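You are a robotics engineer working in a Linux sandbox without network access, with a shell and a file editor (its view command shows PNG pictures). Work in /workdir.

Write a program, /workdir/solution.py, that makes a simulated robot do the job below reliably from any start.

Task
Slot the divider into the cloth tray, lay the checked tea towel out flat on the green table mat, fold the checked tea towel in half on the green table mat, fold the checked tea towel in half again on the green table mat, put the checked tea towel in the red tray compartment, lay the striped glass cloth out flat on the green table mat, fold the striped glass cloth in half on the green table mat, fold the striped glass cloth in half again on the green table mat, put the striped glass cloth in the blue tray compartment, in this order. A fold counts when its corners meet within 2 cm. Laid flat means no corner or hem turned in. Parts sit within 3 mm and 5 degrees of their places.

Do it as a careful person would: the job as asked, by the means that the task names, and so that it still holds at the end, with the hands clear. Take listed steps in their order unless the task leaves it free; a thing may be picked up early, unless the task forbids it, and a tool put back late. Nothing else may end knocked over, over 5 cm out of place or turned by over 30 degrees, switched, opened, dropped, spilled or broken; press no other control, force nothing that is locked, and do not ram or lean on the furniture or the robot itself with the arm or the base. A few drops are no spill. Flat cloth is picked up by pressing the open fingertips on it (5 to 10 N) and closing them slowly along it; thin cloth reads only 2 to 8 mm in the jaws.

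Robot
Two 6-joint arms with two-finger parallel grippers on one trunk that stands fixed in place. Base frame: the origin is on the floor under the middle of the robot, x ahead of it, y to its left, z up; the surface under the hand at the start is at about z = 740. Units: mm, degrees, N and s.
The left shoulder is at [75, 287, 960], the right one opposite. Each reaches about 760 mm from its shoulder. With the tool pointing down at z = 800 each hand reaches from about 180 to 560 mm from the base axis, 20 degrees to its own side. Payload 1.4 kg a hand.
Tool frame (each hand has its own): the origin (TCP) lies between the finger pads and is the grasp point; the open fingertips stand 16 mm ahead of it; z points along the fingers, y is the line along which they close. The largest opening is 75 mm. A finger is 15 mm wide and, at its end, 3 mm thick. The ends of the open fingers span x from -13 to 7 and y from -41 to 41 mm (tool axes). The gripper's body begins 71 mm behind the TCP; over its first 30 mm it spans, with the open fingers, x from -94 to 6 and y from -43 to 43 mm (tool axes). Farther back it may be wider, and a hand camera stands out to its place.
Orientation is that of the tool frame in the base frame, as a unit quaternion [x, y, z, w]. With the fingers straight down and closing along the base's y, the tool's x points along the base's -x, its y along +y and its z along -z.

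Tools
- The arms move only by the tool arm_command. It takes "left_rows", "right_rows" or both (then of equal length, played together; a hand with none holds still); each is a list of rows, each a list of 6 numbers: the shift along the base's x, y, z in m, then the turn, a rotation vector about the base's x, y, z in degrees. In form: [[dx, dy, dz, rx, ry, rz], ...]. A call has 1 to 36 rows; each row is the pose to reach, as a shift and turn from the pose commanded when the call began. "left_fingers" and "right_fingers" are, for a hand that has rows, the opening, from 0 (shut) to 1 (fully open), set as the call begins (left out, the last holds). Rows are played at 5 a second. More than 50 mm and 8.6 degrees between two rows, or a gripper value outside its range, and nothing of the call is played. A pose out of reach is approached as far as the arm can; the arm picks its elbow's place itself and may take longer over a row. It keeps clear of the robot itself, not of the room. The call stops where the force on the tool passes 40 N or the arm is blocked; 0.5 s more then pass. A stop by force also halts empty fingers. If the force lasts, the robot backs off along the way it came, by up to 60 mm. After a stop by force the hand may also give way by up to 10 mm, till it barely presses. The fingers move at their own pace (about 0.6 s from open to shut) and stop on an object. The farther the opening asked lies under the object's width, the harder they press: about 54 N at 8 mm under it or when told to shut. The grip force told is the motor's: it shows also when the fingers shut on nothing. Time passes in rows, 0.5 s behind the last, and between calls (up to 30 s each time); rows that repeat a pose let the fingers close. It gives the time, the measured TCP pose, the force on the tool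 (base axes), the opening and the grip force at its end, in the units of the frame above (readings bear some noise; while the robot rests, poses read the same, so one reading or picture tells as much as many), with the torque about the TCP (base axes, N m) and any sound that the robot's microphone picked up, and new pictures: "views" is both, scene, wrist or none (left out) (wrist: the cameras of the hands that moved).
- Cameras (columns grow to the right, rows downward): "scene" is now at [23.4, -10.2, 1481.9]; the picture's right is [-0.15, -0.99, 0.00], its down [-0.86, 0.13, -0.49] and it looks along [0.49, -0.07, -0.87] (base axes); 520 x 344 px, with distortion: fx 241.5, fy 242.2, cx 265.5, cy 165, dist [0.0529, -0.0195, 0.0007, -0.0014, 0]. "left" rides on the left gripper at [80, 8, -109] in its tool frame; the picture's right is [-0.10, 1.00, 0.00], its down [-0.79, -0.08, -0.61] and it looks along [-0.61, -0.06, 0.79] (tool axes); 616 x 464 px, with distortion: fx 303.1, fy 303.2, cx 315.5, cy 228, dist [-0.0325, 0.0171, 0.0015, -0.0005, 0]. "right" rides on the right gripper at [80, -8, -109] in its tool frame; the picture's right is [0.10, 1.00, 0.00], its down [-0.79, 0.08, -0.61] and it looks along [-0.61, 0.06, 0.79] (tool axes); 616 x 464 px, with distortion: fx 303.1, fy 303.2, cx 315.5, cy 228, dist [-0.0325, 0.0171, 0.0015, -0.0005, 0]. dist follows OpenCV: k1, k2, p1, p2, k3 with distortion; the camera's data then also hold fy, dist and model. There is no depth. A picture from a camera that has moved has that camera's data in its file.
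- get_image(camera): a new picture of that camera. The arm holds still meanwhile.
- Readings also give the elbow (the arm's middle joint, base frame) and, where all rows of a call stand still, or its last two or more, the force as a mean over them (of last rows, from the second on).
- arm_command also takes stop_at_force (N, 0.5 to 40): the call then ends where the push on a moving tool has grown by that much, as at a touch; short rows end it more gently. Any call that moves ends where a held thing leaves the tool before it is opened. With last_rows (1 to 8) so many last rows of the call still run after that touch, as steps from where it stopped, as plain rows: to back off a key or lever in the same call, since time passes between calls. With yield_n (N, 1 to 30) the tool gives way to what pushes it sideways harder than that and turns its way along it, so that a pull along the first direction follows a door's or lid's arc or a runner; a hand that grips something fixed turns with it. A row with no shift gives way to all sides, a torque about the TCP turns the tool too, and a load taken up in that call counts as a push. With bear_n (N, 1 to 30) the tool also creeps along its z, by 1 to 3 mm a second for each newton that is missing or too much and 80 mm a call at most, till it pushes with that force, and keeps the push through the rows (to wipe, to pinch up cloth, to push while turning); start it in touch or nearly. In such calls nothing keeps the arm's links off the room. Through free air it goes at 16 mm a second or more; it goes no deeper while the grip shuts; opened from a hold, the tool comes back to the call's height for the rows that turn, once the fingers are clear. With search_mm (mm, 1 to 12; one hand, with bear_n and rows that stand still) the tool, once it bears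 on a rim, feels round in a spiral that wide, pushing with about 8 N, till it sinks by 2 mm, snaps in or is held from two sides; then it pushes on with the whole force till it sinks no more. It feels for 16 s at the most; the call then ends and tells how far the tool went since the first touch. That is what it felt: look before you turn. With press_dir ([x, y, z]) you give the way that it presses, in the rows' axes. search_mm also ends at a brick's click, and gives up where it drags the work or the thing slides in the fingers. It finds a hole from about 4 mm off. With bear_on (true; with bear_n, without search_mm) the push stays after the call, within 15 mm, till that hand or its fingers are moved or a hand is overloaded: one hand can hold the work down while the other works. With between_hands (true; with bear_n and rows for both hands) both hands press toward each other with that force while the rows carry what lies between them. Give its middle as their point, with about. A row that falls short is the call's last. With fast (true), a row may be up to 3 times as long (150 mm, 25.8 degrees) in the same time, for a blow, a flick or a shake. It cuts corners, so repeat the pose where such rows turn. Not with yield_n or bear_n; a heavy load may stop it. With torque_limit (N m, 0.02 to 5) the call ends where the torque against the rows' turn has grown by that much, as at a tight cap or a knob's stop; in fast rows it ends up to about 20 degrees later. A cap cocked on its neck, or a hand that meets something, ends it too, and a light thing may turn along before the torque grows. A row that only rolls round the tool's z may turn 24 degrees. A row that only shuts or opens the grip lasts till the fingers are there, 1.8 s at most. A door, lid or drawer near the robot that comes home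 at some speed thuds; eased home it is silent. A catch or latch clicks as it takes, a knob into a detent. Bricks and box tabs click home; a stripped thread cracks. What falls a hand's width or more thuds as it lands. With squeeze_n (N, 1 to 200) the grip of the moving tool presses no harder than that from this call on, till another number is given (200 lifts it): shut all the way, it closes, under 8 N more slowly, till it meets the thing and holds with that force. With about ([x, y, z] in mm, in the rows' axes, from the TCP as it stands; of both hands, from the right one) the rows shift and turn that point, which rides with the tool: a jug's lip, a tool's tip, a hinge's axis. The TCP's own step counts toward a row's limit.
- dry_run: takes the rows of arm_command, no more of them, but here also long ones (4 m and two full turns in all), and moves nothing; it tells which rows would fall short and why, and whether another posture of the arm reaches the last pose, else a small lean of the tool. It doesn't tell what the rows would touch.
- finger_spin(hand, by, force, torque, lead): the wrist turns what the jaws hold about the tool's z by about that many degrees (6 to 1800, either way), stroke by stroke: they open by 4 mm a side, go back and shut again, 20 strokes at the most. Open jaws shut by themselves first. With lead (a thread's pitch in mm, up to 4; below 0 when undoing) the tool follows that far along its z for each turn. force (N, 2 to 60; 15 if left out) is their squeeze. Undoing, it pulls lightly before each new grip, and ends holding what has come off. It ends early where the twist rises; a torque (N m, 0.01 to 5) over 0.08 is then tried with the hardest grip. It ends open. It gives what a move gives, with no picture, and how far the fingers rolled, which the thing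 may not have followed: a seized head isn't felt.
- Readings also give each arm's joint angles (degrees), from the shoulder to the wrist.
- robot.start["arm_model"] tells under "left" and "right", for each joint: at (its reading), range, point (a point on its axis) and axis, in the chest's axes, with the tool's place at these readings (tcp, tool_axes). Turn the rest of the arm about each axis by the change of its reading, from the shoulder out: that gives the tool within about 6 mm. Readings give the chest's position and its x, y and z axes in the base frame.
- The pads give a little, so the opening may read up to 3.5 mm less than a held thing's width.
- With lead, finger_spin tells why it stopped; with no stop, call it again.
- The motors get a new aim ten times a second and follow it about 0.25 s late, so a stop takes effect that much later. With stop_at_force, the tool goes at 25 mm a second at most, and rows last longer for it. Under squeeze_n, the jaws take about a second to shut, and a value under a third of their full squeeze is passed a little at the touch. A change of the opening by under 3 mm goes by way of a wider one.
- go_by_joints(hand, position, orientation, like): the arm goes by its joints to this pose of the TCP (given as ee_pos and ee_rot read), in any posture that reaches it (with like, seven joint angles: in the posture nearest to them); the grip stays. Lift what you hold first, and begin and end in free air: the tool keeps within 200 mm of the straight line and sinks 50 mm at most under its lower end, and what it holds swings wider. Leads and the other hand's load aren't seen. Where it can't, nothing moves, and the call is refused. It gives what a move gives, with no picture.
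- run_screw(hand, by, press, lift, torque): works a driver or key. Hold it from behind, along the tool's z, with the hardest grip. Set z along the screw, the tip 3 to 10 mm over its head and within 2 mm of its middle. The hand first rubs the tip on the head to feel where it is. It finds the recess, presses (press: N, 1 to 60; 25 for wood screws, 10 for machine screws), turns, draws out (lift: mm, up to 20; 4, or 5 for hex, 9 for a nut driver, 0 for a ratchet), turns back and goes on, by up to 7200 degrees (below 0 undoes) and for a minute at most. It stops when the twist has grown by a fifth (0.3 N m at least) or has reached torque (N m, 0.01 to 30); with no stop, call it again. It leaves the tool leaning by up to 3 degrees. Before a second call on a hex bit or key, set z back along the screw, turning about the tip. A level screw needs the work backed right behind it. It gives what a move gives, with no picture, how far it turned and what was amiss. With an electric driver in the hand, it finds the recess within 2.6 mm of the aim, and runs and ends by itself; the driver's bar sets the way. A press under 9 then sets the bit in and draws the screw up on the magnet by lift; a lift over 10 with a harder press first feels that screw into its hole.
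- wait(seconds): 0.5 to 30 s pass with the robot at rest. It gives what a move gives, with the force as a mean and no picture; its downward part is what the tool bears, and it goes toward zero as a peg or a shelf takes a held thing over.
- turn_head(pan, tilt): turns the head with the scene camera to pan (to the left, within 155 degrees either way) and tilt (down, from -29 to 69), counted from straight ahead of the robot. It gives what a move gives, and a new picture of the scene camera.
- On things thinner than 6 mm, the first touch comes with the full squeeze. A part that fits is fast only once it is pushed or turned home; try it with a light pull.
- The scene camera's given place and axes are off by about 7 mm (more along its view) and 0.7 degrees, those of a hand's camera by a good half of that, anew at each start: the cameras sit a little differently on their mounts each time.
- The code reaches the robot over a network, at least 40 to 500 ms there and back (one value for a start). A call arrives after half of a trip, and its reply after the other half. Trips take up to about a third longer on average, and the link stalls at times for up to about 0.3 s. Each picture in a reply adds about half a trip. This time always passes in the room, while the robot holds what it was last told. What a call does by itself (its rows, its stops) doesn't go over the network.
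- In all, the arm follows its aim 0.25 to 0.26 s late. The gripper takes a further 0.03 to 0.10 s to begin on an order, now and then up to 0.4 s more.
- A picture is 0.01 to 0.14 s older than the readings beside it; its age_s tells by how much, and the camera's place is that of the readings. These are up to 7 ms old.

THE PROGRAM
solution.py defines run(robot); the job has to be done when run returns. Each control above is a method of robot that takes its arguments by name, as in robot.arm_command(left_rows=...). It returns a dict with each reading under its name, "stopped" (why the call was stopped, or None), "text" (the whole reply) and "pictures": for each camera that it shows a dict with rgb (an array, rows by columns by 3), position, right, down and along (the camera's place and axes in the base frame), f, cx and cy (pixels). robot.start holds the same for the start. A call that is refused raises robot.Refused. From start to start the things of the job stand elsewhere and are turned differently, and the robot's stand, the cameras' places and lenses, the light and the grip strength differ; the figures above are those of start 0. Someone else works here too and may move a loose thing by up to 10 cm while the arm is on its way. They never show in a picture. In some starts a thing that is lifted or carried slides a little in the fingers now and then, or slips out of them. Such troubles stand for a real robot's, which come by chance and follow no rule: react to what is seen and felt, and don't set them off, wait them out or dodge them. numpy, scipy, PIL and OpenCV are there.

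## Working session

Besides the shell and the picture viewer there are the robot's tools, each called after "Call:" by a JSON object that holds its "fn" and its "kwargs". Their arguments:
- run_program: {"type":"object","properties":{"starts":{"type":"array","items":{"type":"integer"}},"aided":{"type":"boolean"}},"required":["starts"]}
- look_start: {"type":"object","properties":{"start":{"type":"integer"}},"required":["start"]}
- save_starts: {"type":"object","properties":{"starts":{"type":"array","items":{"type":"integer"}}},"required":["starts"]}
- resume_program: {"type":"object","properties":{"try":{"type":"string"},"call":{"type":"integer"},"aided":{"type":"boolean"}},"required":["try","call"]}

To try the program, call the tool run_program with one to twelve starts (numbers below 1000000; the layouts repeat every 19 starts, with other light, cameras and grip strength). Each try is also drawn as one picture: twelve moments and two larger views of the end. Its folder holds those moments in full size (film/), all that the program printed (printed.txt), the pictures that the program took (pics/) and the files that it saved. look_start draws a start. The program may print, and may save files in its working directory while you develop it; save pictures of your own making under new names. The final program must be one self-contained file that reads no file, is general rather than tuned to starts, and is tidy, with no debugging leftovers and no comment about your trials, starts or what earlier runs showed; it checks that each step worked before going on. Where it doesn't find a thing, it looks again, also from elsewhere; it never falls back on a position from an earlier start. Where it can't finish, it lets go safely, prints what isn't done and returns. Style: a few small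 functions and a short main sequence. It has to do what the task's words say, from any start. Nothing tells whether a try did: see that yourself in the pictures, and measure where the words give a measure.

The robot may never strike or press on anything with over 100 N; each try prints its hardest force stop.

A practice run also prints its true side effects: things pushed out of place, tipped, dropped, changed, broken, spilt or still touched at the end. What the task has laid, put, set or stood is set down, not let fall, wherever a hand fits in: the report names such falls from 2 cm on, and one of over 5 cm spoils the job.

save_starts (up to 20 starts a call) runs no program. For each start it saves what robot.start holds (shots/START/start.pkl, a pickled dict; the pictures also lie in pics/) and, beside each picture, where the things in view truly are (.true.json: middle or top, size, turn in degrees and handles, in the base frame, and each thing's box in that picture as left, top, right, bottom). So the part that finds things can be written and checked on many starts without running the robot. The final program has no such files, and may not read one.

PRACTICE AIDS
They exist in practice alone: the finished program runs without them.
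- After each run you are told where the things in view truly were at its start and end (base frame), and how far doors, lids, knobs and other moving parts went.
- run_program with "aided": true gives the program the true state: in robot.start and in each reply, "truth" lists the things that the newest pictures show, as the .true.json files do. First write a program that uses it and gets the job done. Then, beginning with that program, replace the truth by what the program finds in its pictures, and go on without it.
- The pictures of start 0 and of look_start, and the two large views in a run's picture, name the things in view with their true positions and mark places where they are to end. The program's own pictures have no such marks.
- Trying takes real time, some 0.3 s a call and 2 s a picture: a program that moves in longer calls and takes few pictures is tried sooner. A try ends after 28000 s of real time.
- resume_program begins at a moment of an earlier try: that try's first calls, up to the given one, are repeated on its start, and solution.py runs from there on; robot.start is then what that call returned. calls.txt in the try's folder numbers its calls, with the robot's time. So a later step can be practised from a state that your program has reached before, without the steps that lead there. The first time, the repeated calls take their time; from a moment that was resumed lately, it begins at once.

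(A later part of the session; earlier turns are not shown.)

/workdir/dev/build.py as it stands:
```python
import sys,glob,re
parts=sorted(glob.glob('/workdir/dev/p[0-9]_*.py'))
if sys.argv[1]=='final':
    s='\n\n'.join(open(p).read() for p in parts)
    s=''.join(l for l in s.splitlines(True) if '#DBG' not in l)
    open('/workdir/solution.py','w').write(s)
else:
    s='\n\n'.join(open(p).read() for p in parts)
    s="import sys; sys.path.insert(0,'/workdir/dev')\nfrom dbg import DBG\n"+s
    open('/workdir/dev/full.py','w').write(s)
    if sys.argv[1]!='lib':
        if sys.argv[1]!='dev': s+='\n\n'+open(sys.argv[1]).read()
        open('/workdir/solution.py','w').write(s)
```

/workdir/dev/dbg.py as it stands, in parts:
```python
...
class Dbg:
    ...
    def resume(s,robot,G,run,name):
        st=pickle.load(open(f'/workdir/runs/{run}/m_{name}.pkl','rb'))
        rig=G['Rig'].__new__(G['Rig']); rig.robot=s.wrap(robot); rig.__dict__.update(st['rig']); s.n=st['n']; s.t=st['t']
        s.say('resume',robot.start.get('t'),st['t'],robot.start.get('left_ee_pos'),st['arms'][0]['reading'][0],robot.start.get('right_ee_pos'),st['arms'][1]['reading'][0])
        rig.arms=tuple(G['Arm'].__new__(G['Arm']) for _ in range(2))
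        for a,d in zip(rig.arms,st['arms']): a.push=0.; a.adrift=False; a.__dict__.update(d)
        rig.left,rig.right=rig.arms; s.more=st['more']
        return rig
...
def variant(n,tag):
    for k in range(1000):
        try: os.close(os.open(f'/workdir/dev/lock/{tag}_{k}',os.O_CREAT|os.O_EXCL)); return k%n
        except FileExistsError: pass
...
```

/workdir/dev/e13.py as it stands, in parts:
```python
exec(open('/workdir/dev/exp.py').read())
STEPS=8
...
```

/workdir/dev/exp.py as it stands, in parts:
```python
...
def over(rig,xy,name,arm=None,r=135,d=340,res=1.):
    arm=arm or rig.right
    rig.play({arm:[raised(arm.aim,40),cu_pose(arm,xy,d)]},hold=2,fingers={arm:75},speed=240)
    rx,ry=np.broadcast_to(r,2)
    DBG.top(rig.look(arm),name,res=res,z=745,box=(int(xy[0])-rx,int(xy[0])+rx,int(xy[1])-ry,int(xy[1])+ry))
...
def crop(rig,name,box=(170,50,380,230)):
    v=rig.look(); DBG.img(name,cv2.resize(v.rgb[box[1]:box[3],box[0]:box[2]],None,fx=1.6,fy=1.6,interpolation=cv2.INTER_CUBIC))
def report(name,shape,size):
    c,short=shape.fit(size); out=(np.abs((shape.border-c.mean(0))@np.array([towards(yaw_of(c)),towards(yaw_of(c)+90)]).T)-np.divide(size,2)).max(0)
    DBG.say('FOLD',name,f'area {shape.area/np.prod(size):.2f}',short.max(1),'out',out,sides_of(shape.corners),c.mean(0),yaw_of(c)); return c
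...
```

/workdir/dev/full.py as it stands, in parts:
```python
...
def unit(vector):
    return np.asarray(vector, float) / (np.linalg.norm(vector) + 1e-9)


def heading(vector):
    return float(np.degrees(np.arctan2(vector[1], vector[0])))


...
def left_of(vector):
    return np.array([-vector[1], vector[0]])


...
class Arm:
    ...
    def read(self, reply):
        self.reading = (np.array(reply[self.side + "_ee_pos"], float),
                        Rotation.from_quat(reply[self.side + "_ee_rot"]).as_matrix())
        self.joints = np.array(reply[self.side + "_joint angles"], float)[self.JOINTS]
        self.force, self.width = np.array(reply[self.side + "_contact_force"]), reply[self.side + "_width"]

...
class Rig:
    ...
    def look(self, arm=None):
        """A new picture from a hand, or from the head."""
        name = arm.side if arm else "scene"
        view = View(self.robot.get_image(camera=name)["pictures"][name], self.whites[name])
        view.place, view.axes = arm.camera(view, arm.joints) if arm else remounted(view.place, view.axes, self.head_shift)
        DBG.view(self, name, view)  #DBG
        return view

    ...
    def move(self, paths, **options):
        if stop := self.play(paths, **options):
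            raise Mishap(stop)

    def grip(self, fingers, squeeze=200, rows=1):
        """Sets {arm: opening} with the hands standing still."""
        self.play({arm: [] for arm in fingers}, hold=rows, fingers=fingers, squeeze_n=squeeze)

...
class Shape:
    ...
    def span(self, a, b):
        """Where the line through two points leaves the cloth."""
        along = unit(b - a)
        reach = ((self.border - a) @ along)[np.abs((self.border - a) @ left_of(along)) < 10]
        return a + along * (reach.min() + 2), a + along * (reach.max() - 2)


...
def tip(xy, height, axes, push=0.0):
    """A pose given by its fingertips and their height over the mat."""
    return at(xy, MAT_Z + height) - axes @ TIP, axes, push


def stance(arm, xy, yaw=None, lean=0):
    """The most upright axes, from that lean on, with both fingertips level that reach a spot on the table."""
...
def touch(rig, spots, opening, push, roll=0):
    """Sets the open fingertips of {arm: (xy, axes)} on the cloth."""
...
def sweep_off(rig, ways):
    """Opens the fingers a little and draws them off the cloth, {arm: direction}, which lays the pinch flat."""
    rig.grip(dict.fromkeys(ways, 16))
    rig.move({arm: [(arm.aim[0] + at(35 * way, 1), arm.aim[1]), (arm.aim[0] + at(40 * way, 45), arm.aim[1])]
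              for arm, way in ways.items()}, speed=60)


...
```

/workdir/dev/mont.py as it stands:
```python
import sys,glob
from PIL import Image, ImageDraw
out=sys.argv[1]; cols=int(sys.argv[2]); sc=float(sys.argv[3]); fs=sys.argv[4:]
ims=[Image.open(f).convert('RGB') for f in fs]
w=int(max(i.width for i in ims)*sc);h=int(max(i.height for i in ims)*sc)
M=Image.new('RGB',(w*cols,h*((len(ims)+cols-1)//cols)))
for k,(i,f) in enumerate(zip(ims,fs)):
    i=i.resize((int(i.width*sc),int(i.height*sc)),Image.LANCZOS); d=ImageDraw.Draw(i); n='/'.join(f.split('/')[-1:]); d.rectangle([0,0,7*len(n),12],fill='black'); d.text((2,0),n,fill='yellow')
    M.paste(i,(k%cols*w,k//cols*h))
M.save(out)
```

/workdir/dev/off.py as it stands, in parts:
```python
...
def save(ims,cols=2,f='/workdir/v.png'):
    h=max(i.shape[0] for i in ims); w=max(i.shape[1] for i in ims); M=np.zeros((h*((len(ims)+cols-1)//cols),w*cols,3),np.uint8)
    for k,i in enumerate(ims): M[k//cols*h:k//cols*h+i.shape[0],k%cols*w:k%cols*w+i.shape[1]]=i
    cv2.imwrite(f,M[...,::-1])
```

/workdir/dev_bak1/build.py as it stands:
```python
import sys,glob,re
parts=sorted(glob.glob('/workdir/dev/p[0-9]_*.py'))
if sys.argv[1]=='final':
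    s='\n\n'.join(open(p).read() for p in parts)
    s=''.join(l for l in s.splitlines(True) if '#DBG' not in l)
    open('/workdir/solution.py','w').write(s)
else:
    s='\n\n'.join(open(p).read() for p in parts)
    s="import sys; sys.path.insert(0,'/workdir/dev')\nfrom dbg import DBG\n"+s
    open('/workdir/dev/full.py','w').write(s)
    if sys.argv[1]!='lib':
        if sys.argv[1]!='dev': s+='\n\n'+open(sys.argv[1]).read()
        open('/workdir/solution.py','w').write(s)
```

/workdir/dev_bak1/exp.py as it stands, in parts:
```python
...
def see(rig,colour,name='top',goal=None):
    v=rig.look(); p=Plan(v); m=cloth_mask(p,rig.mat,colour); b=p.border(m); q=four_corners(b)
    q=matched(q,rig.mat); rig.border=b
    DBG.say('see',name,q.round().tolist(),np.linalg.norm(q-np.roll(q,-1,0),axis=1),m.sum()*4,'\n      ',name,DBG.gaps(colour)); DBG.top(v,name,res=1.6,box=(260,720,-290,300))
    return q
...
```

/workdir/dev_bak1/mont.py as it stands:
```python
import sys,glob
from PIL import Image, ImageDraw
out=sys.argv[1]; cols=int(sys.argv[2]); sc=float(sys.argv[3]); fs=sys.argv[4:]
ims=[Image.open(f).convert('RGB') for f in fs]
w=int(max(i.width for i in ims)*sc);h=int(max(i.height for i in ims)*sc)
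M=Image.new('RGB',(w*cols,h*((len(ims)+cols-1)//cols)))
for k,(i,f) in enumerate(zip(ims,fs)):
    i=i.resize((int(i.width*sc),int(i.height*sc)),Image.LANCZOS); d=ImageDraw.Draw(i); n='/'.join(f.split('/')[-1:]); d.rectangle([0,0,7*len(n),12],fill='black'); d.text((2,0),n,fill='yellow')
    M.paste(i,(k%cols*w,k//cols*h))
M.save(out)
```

View /workdir/v.png

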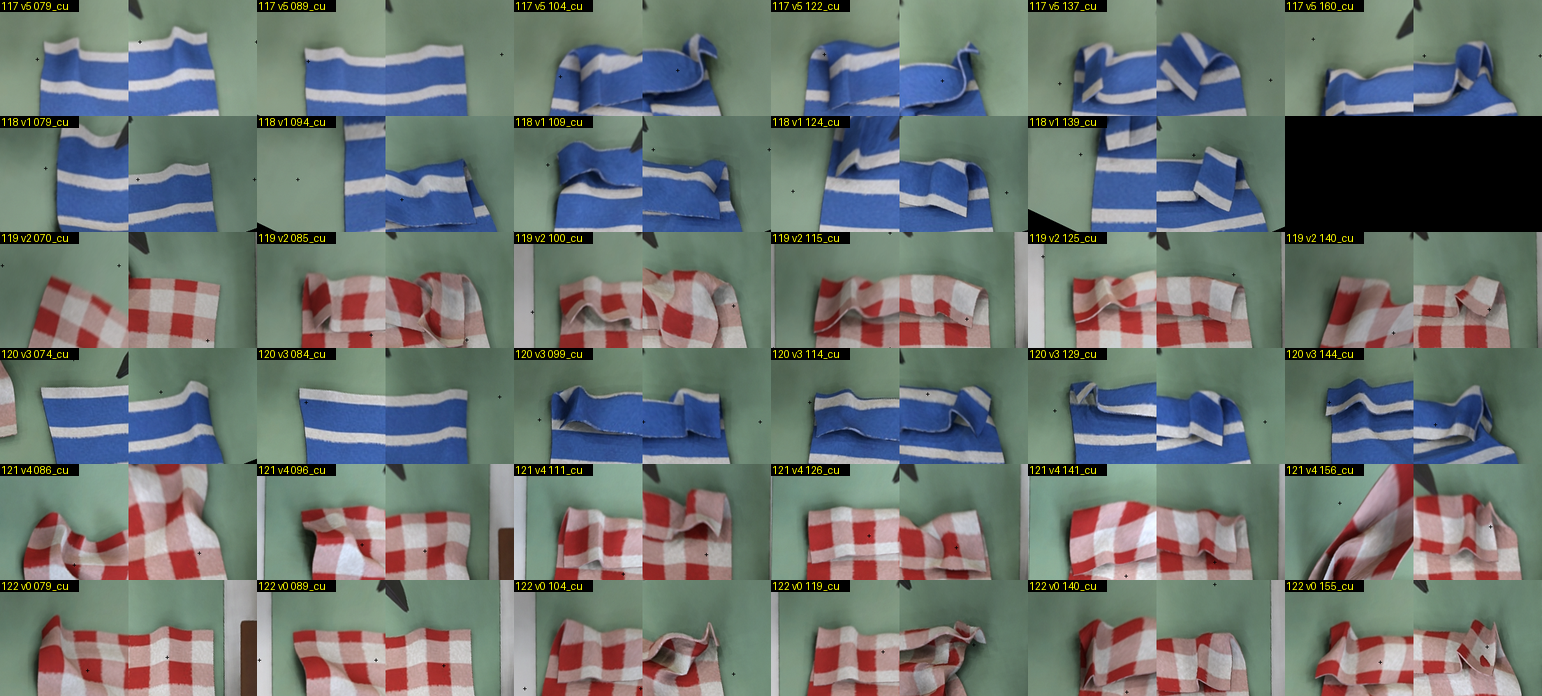

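```bash
cd /workdir && for s in 101 103 104; do echo == $s; sed -n '/MARK halfred/,/FOLD quarter/p' runs/034_start$s/log.txt | grep -v -E "park|sweep" | cut -c1-170; done; python3 dev/mont.py /workdir/v.png 3 1.0 runs/034_start101/x_136_half.png runs/034_start103/x_128_half.png runs/034_start104/x_135_half.png runs/034_start101/x_152_quarter.png runs/034_start103/x_144_quarter.png runs/034_start104/x_151_quarter.png; python3 - <<'E'
from PIL import Image
import glob
a=Image.open('/workdir/v.png'); M=Image.new('RGB',(max(a.width,1200),a.height+360)); M.paste(a,(0,0))
for k,(s,n) in enumerate(((101,145),(103,137),(104,144))):
    f=sorted(glob.glob(f'/workdir/runs/034_start{s}/x_*scene.png'),key=lambda f:abs(int(f.split('x_')[1][:3])-n))[0]
    M.paste(Image.open(f).crop((215,80,335,188)).resize((400,360),Image.BICUBIC),(k*400,a.height))
M.save('/workdir/v.png')
E
```

```text
== 101
[138 251s] MARK halfred call 138 real 453
[139 255s]   . touch |l [473.7   8.6 787.5] e[-1.7  0.6  4.1] Fz-1 w72.0 t0.4 |r [ 488.7 -151.6  785.5] e[ 0.6 -1.9  2. ] Fz0 w72.0 t-0.2 
[140 256s]   . touch |l [474.4   8.5 770.3] e[-1.   0.5  3.8] Fz1 w72.0 t0.3 |r [ 488.4 -153.1  768.6] e[ 0.4 -3.4  2.1] Fz2 w72.0 t-0.2 
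[141 258s]   . touch |l [471.2  11.3 760.2] e[-5.3  3.8 -0.3] Fz8 w72.0 t-0.8 |r [ 483.  -151.9  758.6] e[-4.7 -5.6 -1.9] Fz7 w71.9 t1.0 
[142 265s]   . pinch.grip |l [473.7   8.5 760.4] e[-2.7  1.  -0. ] Fz7 w6.8 t-0.5 |r [ 484.6 -149.5  758.4] e[-3.  -3.2 -2. ] Fz6 w3.8 t0.5 
[143 266s]   . pinch.grip |l [474.1   8.6 760.5] e[-2.4  1.2  0.1] Fz7 w3.7 t-0.6 |r [ 484.5 -149.6  758.5] e[-3.2 -3.3 -2. ] Fz6 w2.9 t0.7 
[144 271s]   . lay_by_crease |l [549.   15.6 902.8] e[-5.  -0.6  0.4] Fz-1 w3.7 t9.1 |r [ 566.4 -142.9  904.9] e[-0.6  2.5  2.5] Fz-2 w2.9 t-3.7 
[146 275s]   . lay_by_crease |l [397.8   1.6 765.1] e[3.1 0.  1.6] Fz0 w3.7 t0.5 |r [ 412.8 -152.3  766.4] e[5.5 3.9 2.9] Fz0 w2.9 t-1.2 
[150 282s] FOLD quarter area 1.13 [13.6  6.8 10.8 13.6] out [12.6 16. ] [190.4 148.9 192.  149.5] [416.1 -77.1] 7.56
== 103
[130 241s] MARK halfred call 130 real 440
[131 245s]   . touch |l [482.6  -2.2 787.2] e[1.9 1.4 3.7] Fz0 w71.8 t0.2 |r [ 485.5 -161.9  785.1] e[ 0.6 -1.8  1.6] Fz2 w71.8 t-0.3 
[132 247s]   . touch |l [483.3  -3.2 770.1] e[2.5 0.5 3.6] Fz2 w71.8 t0.2 |r [ 486.9 -160.6  769. ] e[ 1.9 -0.5  2.5] Fz0 w71.8 t-0.4 
[133 248s]   . touch |l [477.3  -0.1 760.4] e[-1.   4.1 -0. ] Fz7 w71.8 t-0.3 |r [ 479.7 -162.6  759.5] e[-3.4 -3.  -1. ] Fz7 w71.8 t0.7 
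[134 255s]   . pinch.grip |l [476.8  -1.2 760.1] e[-1.4  3.  -0.3] Fz6 w4.4 t-0.6 |r [ 480.9 -161.7  759.5] e[-2.1 -2.1 -1. ] Fz7 w10.6 t0.4 
[135 256s]   . pinch.grip |l [476.9  -1.3 760. ] e[-1.3  2.9 -0.4] Fz6 w3.5 t-0.6 |r [ 482.1 -160.7  759.7] e[-0.9 -1.  -0.7] Fz7 w3.3 t0.1 
[136 261s]   . lay_by_crease |l [557.5   1.4 904.8] e[-2.2  0.9  2.3] Fz0 w3.4 t9.7 |r [ 561.3 -158.6  905.4] e[-2.7  1.5  2.9] Fz0 w3.3 t-3.6 
[138 265s]   . lay_by_crease |l [405.5  -8.7 766.4] e[ 5.7 -2.9  2.9] Fz1 w3.4 t1.2 |r [ 408.1 -158.8  764.2] e[4.  3.5 0.7] Fz0 w3.3 t-0.7 
[142 277s] FOLD quarter area 1.24 [2.4 2.  9.2 9.2] out [22.5 23.3] [207.9 153.7 207.9 142.3] [415.  -85.6] 2.22
== 104
[137 260s] MARK halfred call 137 real 436
[138 264s]   . touch |l [509.5 -15.8 783.2] e[-0.5  2.2 -0.2] Fz1 w71.7 t0.0 |r [ 502.2 -173.3  785.8] e[ 1.3 -0.6  2.3] Fz2 w72.3 t-0.3 
[139 265s]   . touch |l [511.1 -17.8 768.9] e[1.1 0.3 2.4] Fz0 w71.7 t0.2 |r [ 501.3 -173.1  768.6] e[ 0.4 -0.4  2.1] Fz0 w72.3 t-0.2 
[140 267s]   . touch |l [508.4 -15.5 760.2] e[-0.5  2.8 -0.2] Fz8 w71.7 t-0.2 |r [ 495.8 -174.2  759. ] e[-4.8 -1.9 -1.5] Fz6 w72.2 t0.8 
[141 274s]   . pinch.grip |l [509.1 -16.4 759.7] e[ 0.2  1.9 -0.7] Fz7 w5.7 t-0.1 |r [ 497.6 -173.3  758.6] e[-3.  -1.  -1.8] Fz7 w6.8 t0.5 
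[142 275s]   . pinch.grip |l [509.1 -16.4 759.7] e[ 0.2  1.9 -0.7] Fz8 w5.7 t-0.1 |r [ 497.6 -173.3  758.6] e[-3.  -1.  -1.8] Fz7 w6.8 t0.5 
[143 280s]   . lay_by_crease |l [586.4 -19.8 901.4] e[-2.5  0.8 -1.1] Fz1 w3.4 t19.5 |r [ 579.7 -178.4  904.5] e[-0.   0.9  2.1] Fz-1 w3.2 t-4.0 
[145 284s]   . lay_by_crease |l [435.1 -16.1 767.7] e[ 6.  -2.8  4.2] Fz-0 w3.4 t1.5 |r [ 435.3 -165.4  771.6] e[15.2  2.6  8.1] Fz3 w3.2 t-3.1 
[149 297s] FOLD quarter area 1.20 [-2.  -1.5  2.2  2.2] out [17.1  9.9] [200.2 161.7 201.1 158.6] [ 424.5 -101.4] -3.84
```

View /workdir/v.png

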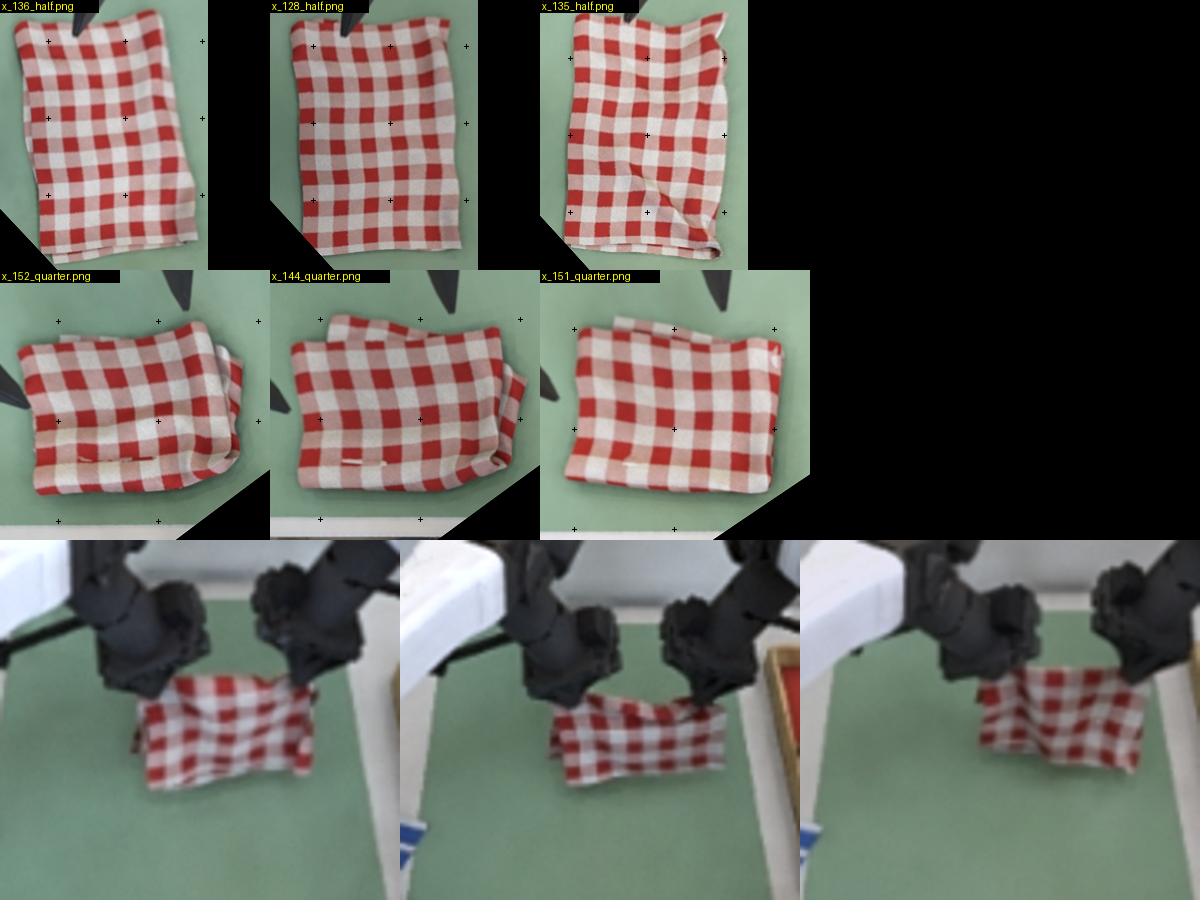

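```bash
cd /workdir && PER=2 python3 dev/rows.py 030-033 'hang|quarter' 1.2; grep -h -E "f2 \|" runs/033_start9/log.txt | cut -c1-160
```

```text
(1478, 690)
[109 214s]   . f2 |l [592.    4.6 910. ] e[-2.  -1.3 -3.5] Fz-0 w3.5 t17.9 |r [ 613.3 -158.2  912.8] e[-2.6  3.4 -0.7] Fz-1 w3.1 t-19.0 
[111 221s]   . f2 |l [365.3 -34.5 769.8] e[ 8.4 -3.4  6.3] Fz2 w3.5 t1.4 |r [ 396.  -182.6  772.5] e[18.9  4.2  9.1] Fz4 w3.1 t-4.2 
```

View /workdir/v.png

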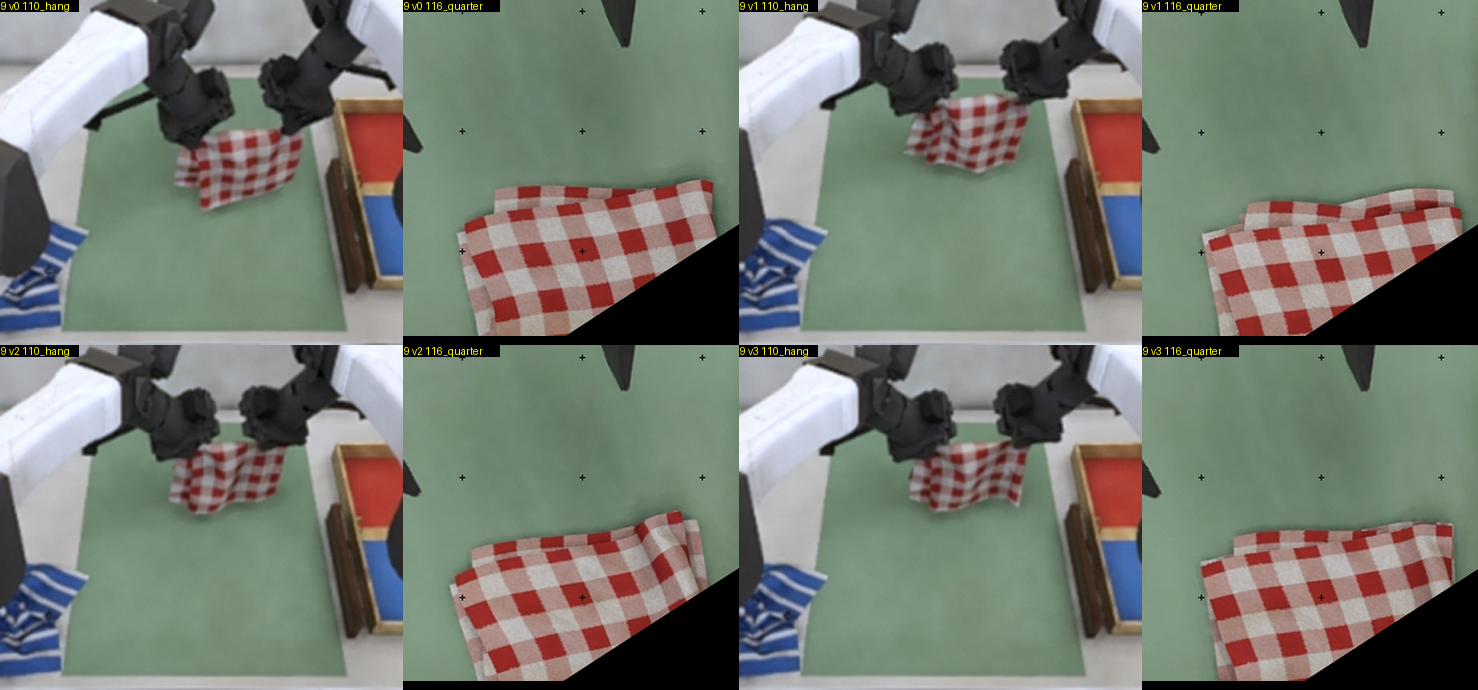

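```bash
cd /workdir && cat > dev/e14.py <<'E'
exec(open('/workdir/dev/exp.py').read())
def both(rig,name):
    DBG.img(name,np.hstack([rig.look(a).rgb[40:400,130:500][::-1,::-1] for a in rig.arms]+[cv2.resize(rig.look().rgb[75:195,215:338],(369,360),interpolation=cv2.INTER_CUBIC)]))
@guarded
def run(robot):
    V=DBG.variant(99,'j')
    rig=DBG.resume(robot,globals(),'034_start103','halfred'); DBG.watch=''; L,R=rig.arms; DBG.say('VARIANT',V)
    shape=see(rig,'red'); size=(300,200); report('half',shape,size)
    ends=shape.span(shape.corners[1:3].mean(0),shape.corners[[0,3]].mean(0)); along=unit(ends[1]-ends[0]); lay=-left_of(along)
    spots={arm:(xy:=end+arm.sign*24*along,stance(arm,xy,heading(arm.sign*along),24)) for arm,end in zip(rig.arms,ends)}
    touch(rig,spots,72,7); both(rig,'b_touch')
    rig.grip({L:0,R:0},squeeze=6,rows=8); rig.grip({L:0,R:0},squeeze=50); both(rig,'b_pinch')
    def carry(*steps,**k): rig.move({h:[tip(xy+ah*lay-h.sign*sp*along,z,ax) for ah,z,sp in steps] for h,(xy,ax) in spots.items()},**k)
    carry((0,25,0),(0,60,2),speed=100,hold=2); both(rig,'b_lift')
    carry((0,150,2),speed=100,hold=3); both(rig,'b_hang')
    carry((0,150,10),speed=100,hold=3); both(rig,'b_taut')
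    carry((-40,146,8),(-10,112,8),(55,30,8),(105,10,6),(115,5,2),speed=80,hold=1)
    sweep_off(rig,dict.fromkeys(spots,lay)); shape=see(rig,'red'); q=report('quarter',shape,(150,200)); over(rig,q.mean(0),'quarter')
E
python3 dev/build.py dev/e14.py
```

```text
(no output)
```

Call:
{"fn": "resume_program", "kwargs": {"try": "034_start103", "call": 130}}

```text
start 103: the program ran to its end; ended at 288 s after 34 calls; force stops 2, the hardest at 40 N; side effects: none; picture: runs/038_start103/film.png
truly, at the start (base frame, mm): cloth tray middle [573.0, -420.0, 760.0], turned -90.0 degrees; tray divider middle [467.0, -271.0, 766.0], turned 0.0 degrees; checked tea towel middle [607.0, 301.0, 754.0]; green table mat top [575.0, -30.0, 741.0], turned -90.0 degrees; red tray compartment top [671.0, -420.0, 746.0], turned -90.0 degrees; striped glass cloth middle [398.0, 305.0, 750.0]; blue tray compartment top [475.0, -421.0, 746.0], turned -90.0 degrees; lemon curd jar middle [385.0, -660.0, 766.0], turned -90.0 degrees; plum jam jar middle [375.0, -755.0, 766.0], turned -90.0 degrees; shortbread box middle [505.0, -660.0, 756.0], turned 3.0 degrees
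truly, at the end (base frame, mm): cloth tray middle [573.0, -420.0, 760.0], turned -90.0 degrees; tray divider middle [573.0, -420.0, 772.0], turned -90.0 degrees; checked tea towel middle [350.0, -217.0, 758.0]; green table mat top [575.0, -30.0, 741.0], turned -90.0 degrees; red tray compartment top [671.0, -420.0, 746.0], turned -90.0 degrees; striped glass cloth middle [399.0, 303.0, 750.0]; blue tray compartment top [475.0, -421.0, 746.0], turned -90.0 degrees
```

```bash
cd /workdir; R=$(ls -d runs/038*); cut -c1-170 $R/log.txt | grep -v park; python3 dev/mont.py /workdir/v.png 2 0.75 $R/x_*_b_*.png $R/x_*quarter.png
```

```text
[130 241s] resume 242.1 241.1 [301.8, 396.0, 952.9] [318.1 359.9 957.2] [316.8, -320.3, 968.4] [ 315.6 -352.9  958.4]
[130 241s] VARIANT 0
[132 243s] FOLD half area 0.91 [100.  100.   27.3  30.1] out [16.6 49. ] [269.9 160.1 186.9 291.7] [ 491.3 -146.9] -15.14
[133 249s]   . touch |l [418.4  -7.  782.6] e[-16.5  34.6  -0.8] Fz2 w71.9 t-5.0 |r [ 501.3 -211.1  795.7] e[ 2.6 33.2 12.2] Fz1 w71.4 t2.0 
[134 250s]   . touch |l [419.   -6.  766.3] e[-15.8  35.6  -0.1] Fz0 w71.9 t-4.9 |r [ 500.  -211.1  779.7] e[ 1.3 33.2 13.2] Fz1 w71.4 t2.0 
[135 252s]   . touch |l [418.9 -11.4 761.4] e[-31.8  65.8   0.9] Fz14 w71.9 t-6.7 |r [ 494.  -240.5  761.9] e[-3.4 36.9  1.4] Fz3 w71.4 t2.8 
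[139 260s]   . run.grip |l [444.1  -8.3 757.7] e[-6.6 68.9 -2.8] Fz11 w0.0 t-1.8 |r [ 494.5 -243.1  761.1] e[-2.9 34.4  0.6] Fz3 w11.2 t3.1 
[140 262s]   . run.grip |l [444.   -8.3 757.7] e[-6.6 68.9 -2.8] Fz12 w0.0 t-1.8 |r [ 493.8 -243.1  761.4] e[-3.6 34.3  0.9] Fz3 w4.8 t3.3 
[144 265s]   . run |l [417.1  -2.6 812.4] e[-17.2  37.1  -6.1] Fz-1 w0.0 t-5.3 |r [ 499.  -214.9  826.2] e[-0.3 31.3  7.7] Fz-1 w4.8 t3.2 
[148 268s]   . run |l [417.9  -2.7 901.6] e[-16.3  37.   -6.9] Fz-0 w0.0 t-5.3 |r [ 499.3 -214.4  912.9] e[-0.  31.8  4.5] Fz-2 w4.8 t2.6 
[152 270s]   . run |l [414.8   3.2 904.6] e[-17.   35.3  -3.9] Fz1 w0.0 t-5.4 |r [ 499.3 -214.4  912.9] e[-2.4 39.5  4.5] Fz-1 w4.8 t2.6 
[152 270s]     ! ['right hand out of reach, approached as far as the arm can: row 1 (row 1: joint 4 at its end (1 is at the shoulder); short by 8.0 mm and 1.0 degrees)']
[156 275s]   . run |l [309.4 -39.7 761.5] e[-15.2  34.6  -2. ] Fz0 w0.0 t-5.3 |r [ 389.7 -239.2  773.1] e[ 0.1 41.6  9.6] Fz-0 w4.8 t1.6 
[157 276s]   . sweep_off.grip |l [307.2 -39.7 761. ] e[-17.4  34.6  -2.5] Fz1 w16.0 t-5.8 |r [ 387.6 -239.6  772.8] e[-2.1 41.2  9.4] Fz-0 w16.0 t2.0 
[158 279s]   . sweep_off |l [269.6 -48.1 803.1] e[-16.8  38.2  -5.4] Fz-3 w16.1 t-5.6 |r [ 347.9 -250.6  816. ] e[-3.6 42.2  7.5] Fz-3 w16.0 t2.2 
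[162 285s] FOLD quarter area 0.82 [36.2 47.  47.  28.5] out [ 9.3 13. ] [178.  111.  175.7 114.5] [ 389.1 -197.7] -16.03
[163 288s]   . over |r [ 368.9 -209.   948.8] e[ 0.8 -0.5 -0.6] Fz1 w75.0 t0.1 
```

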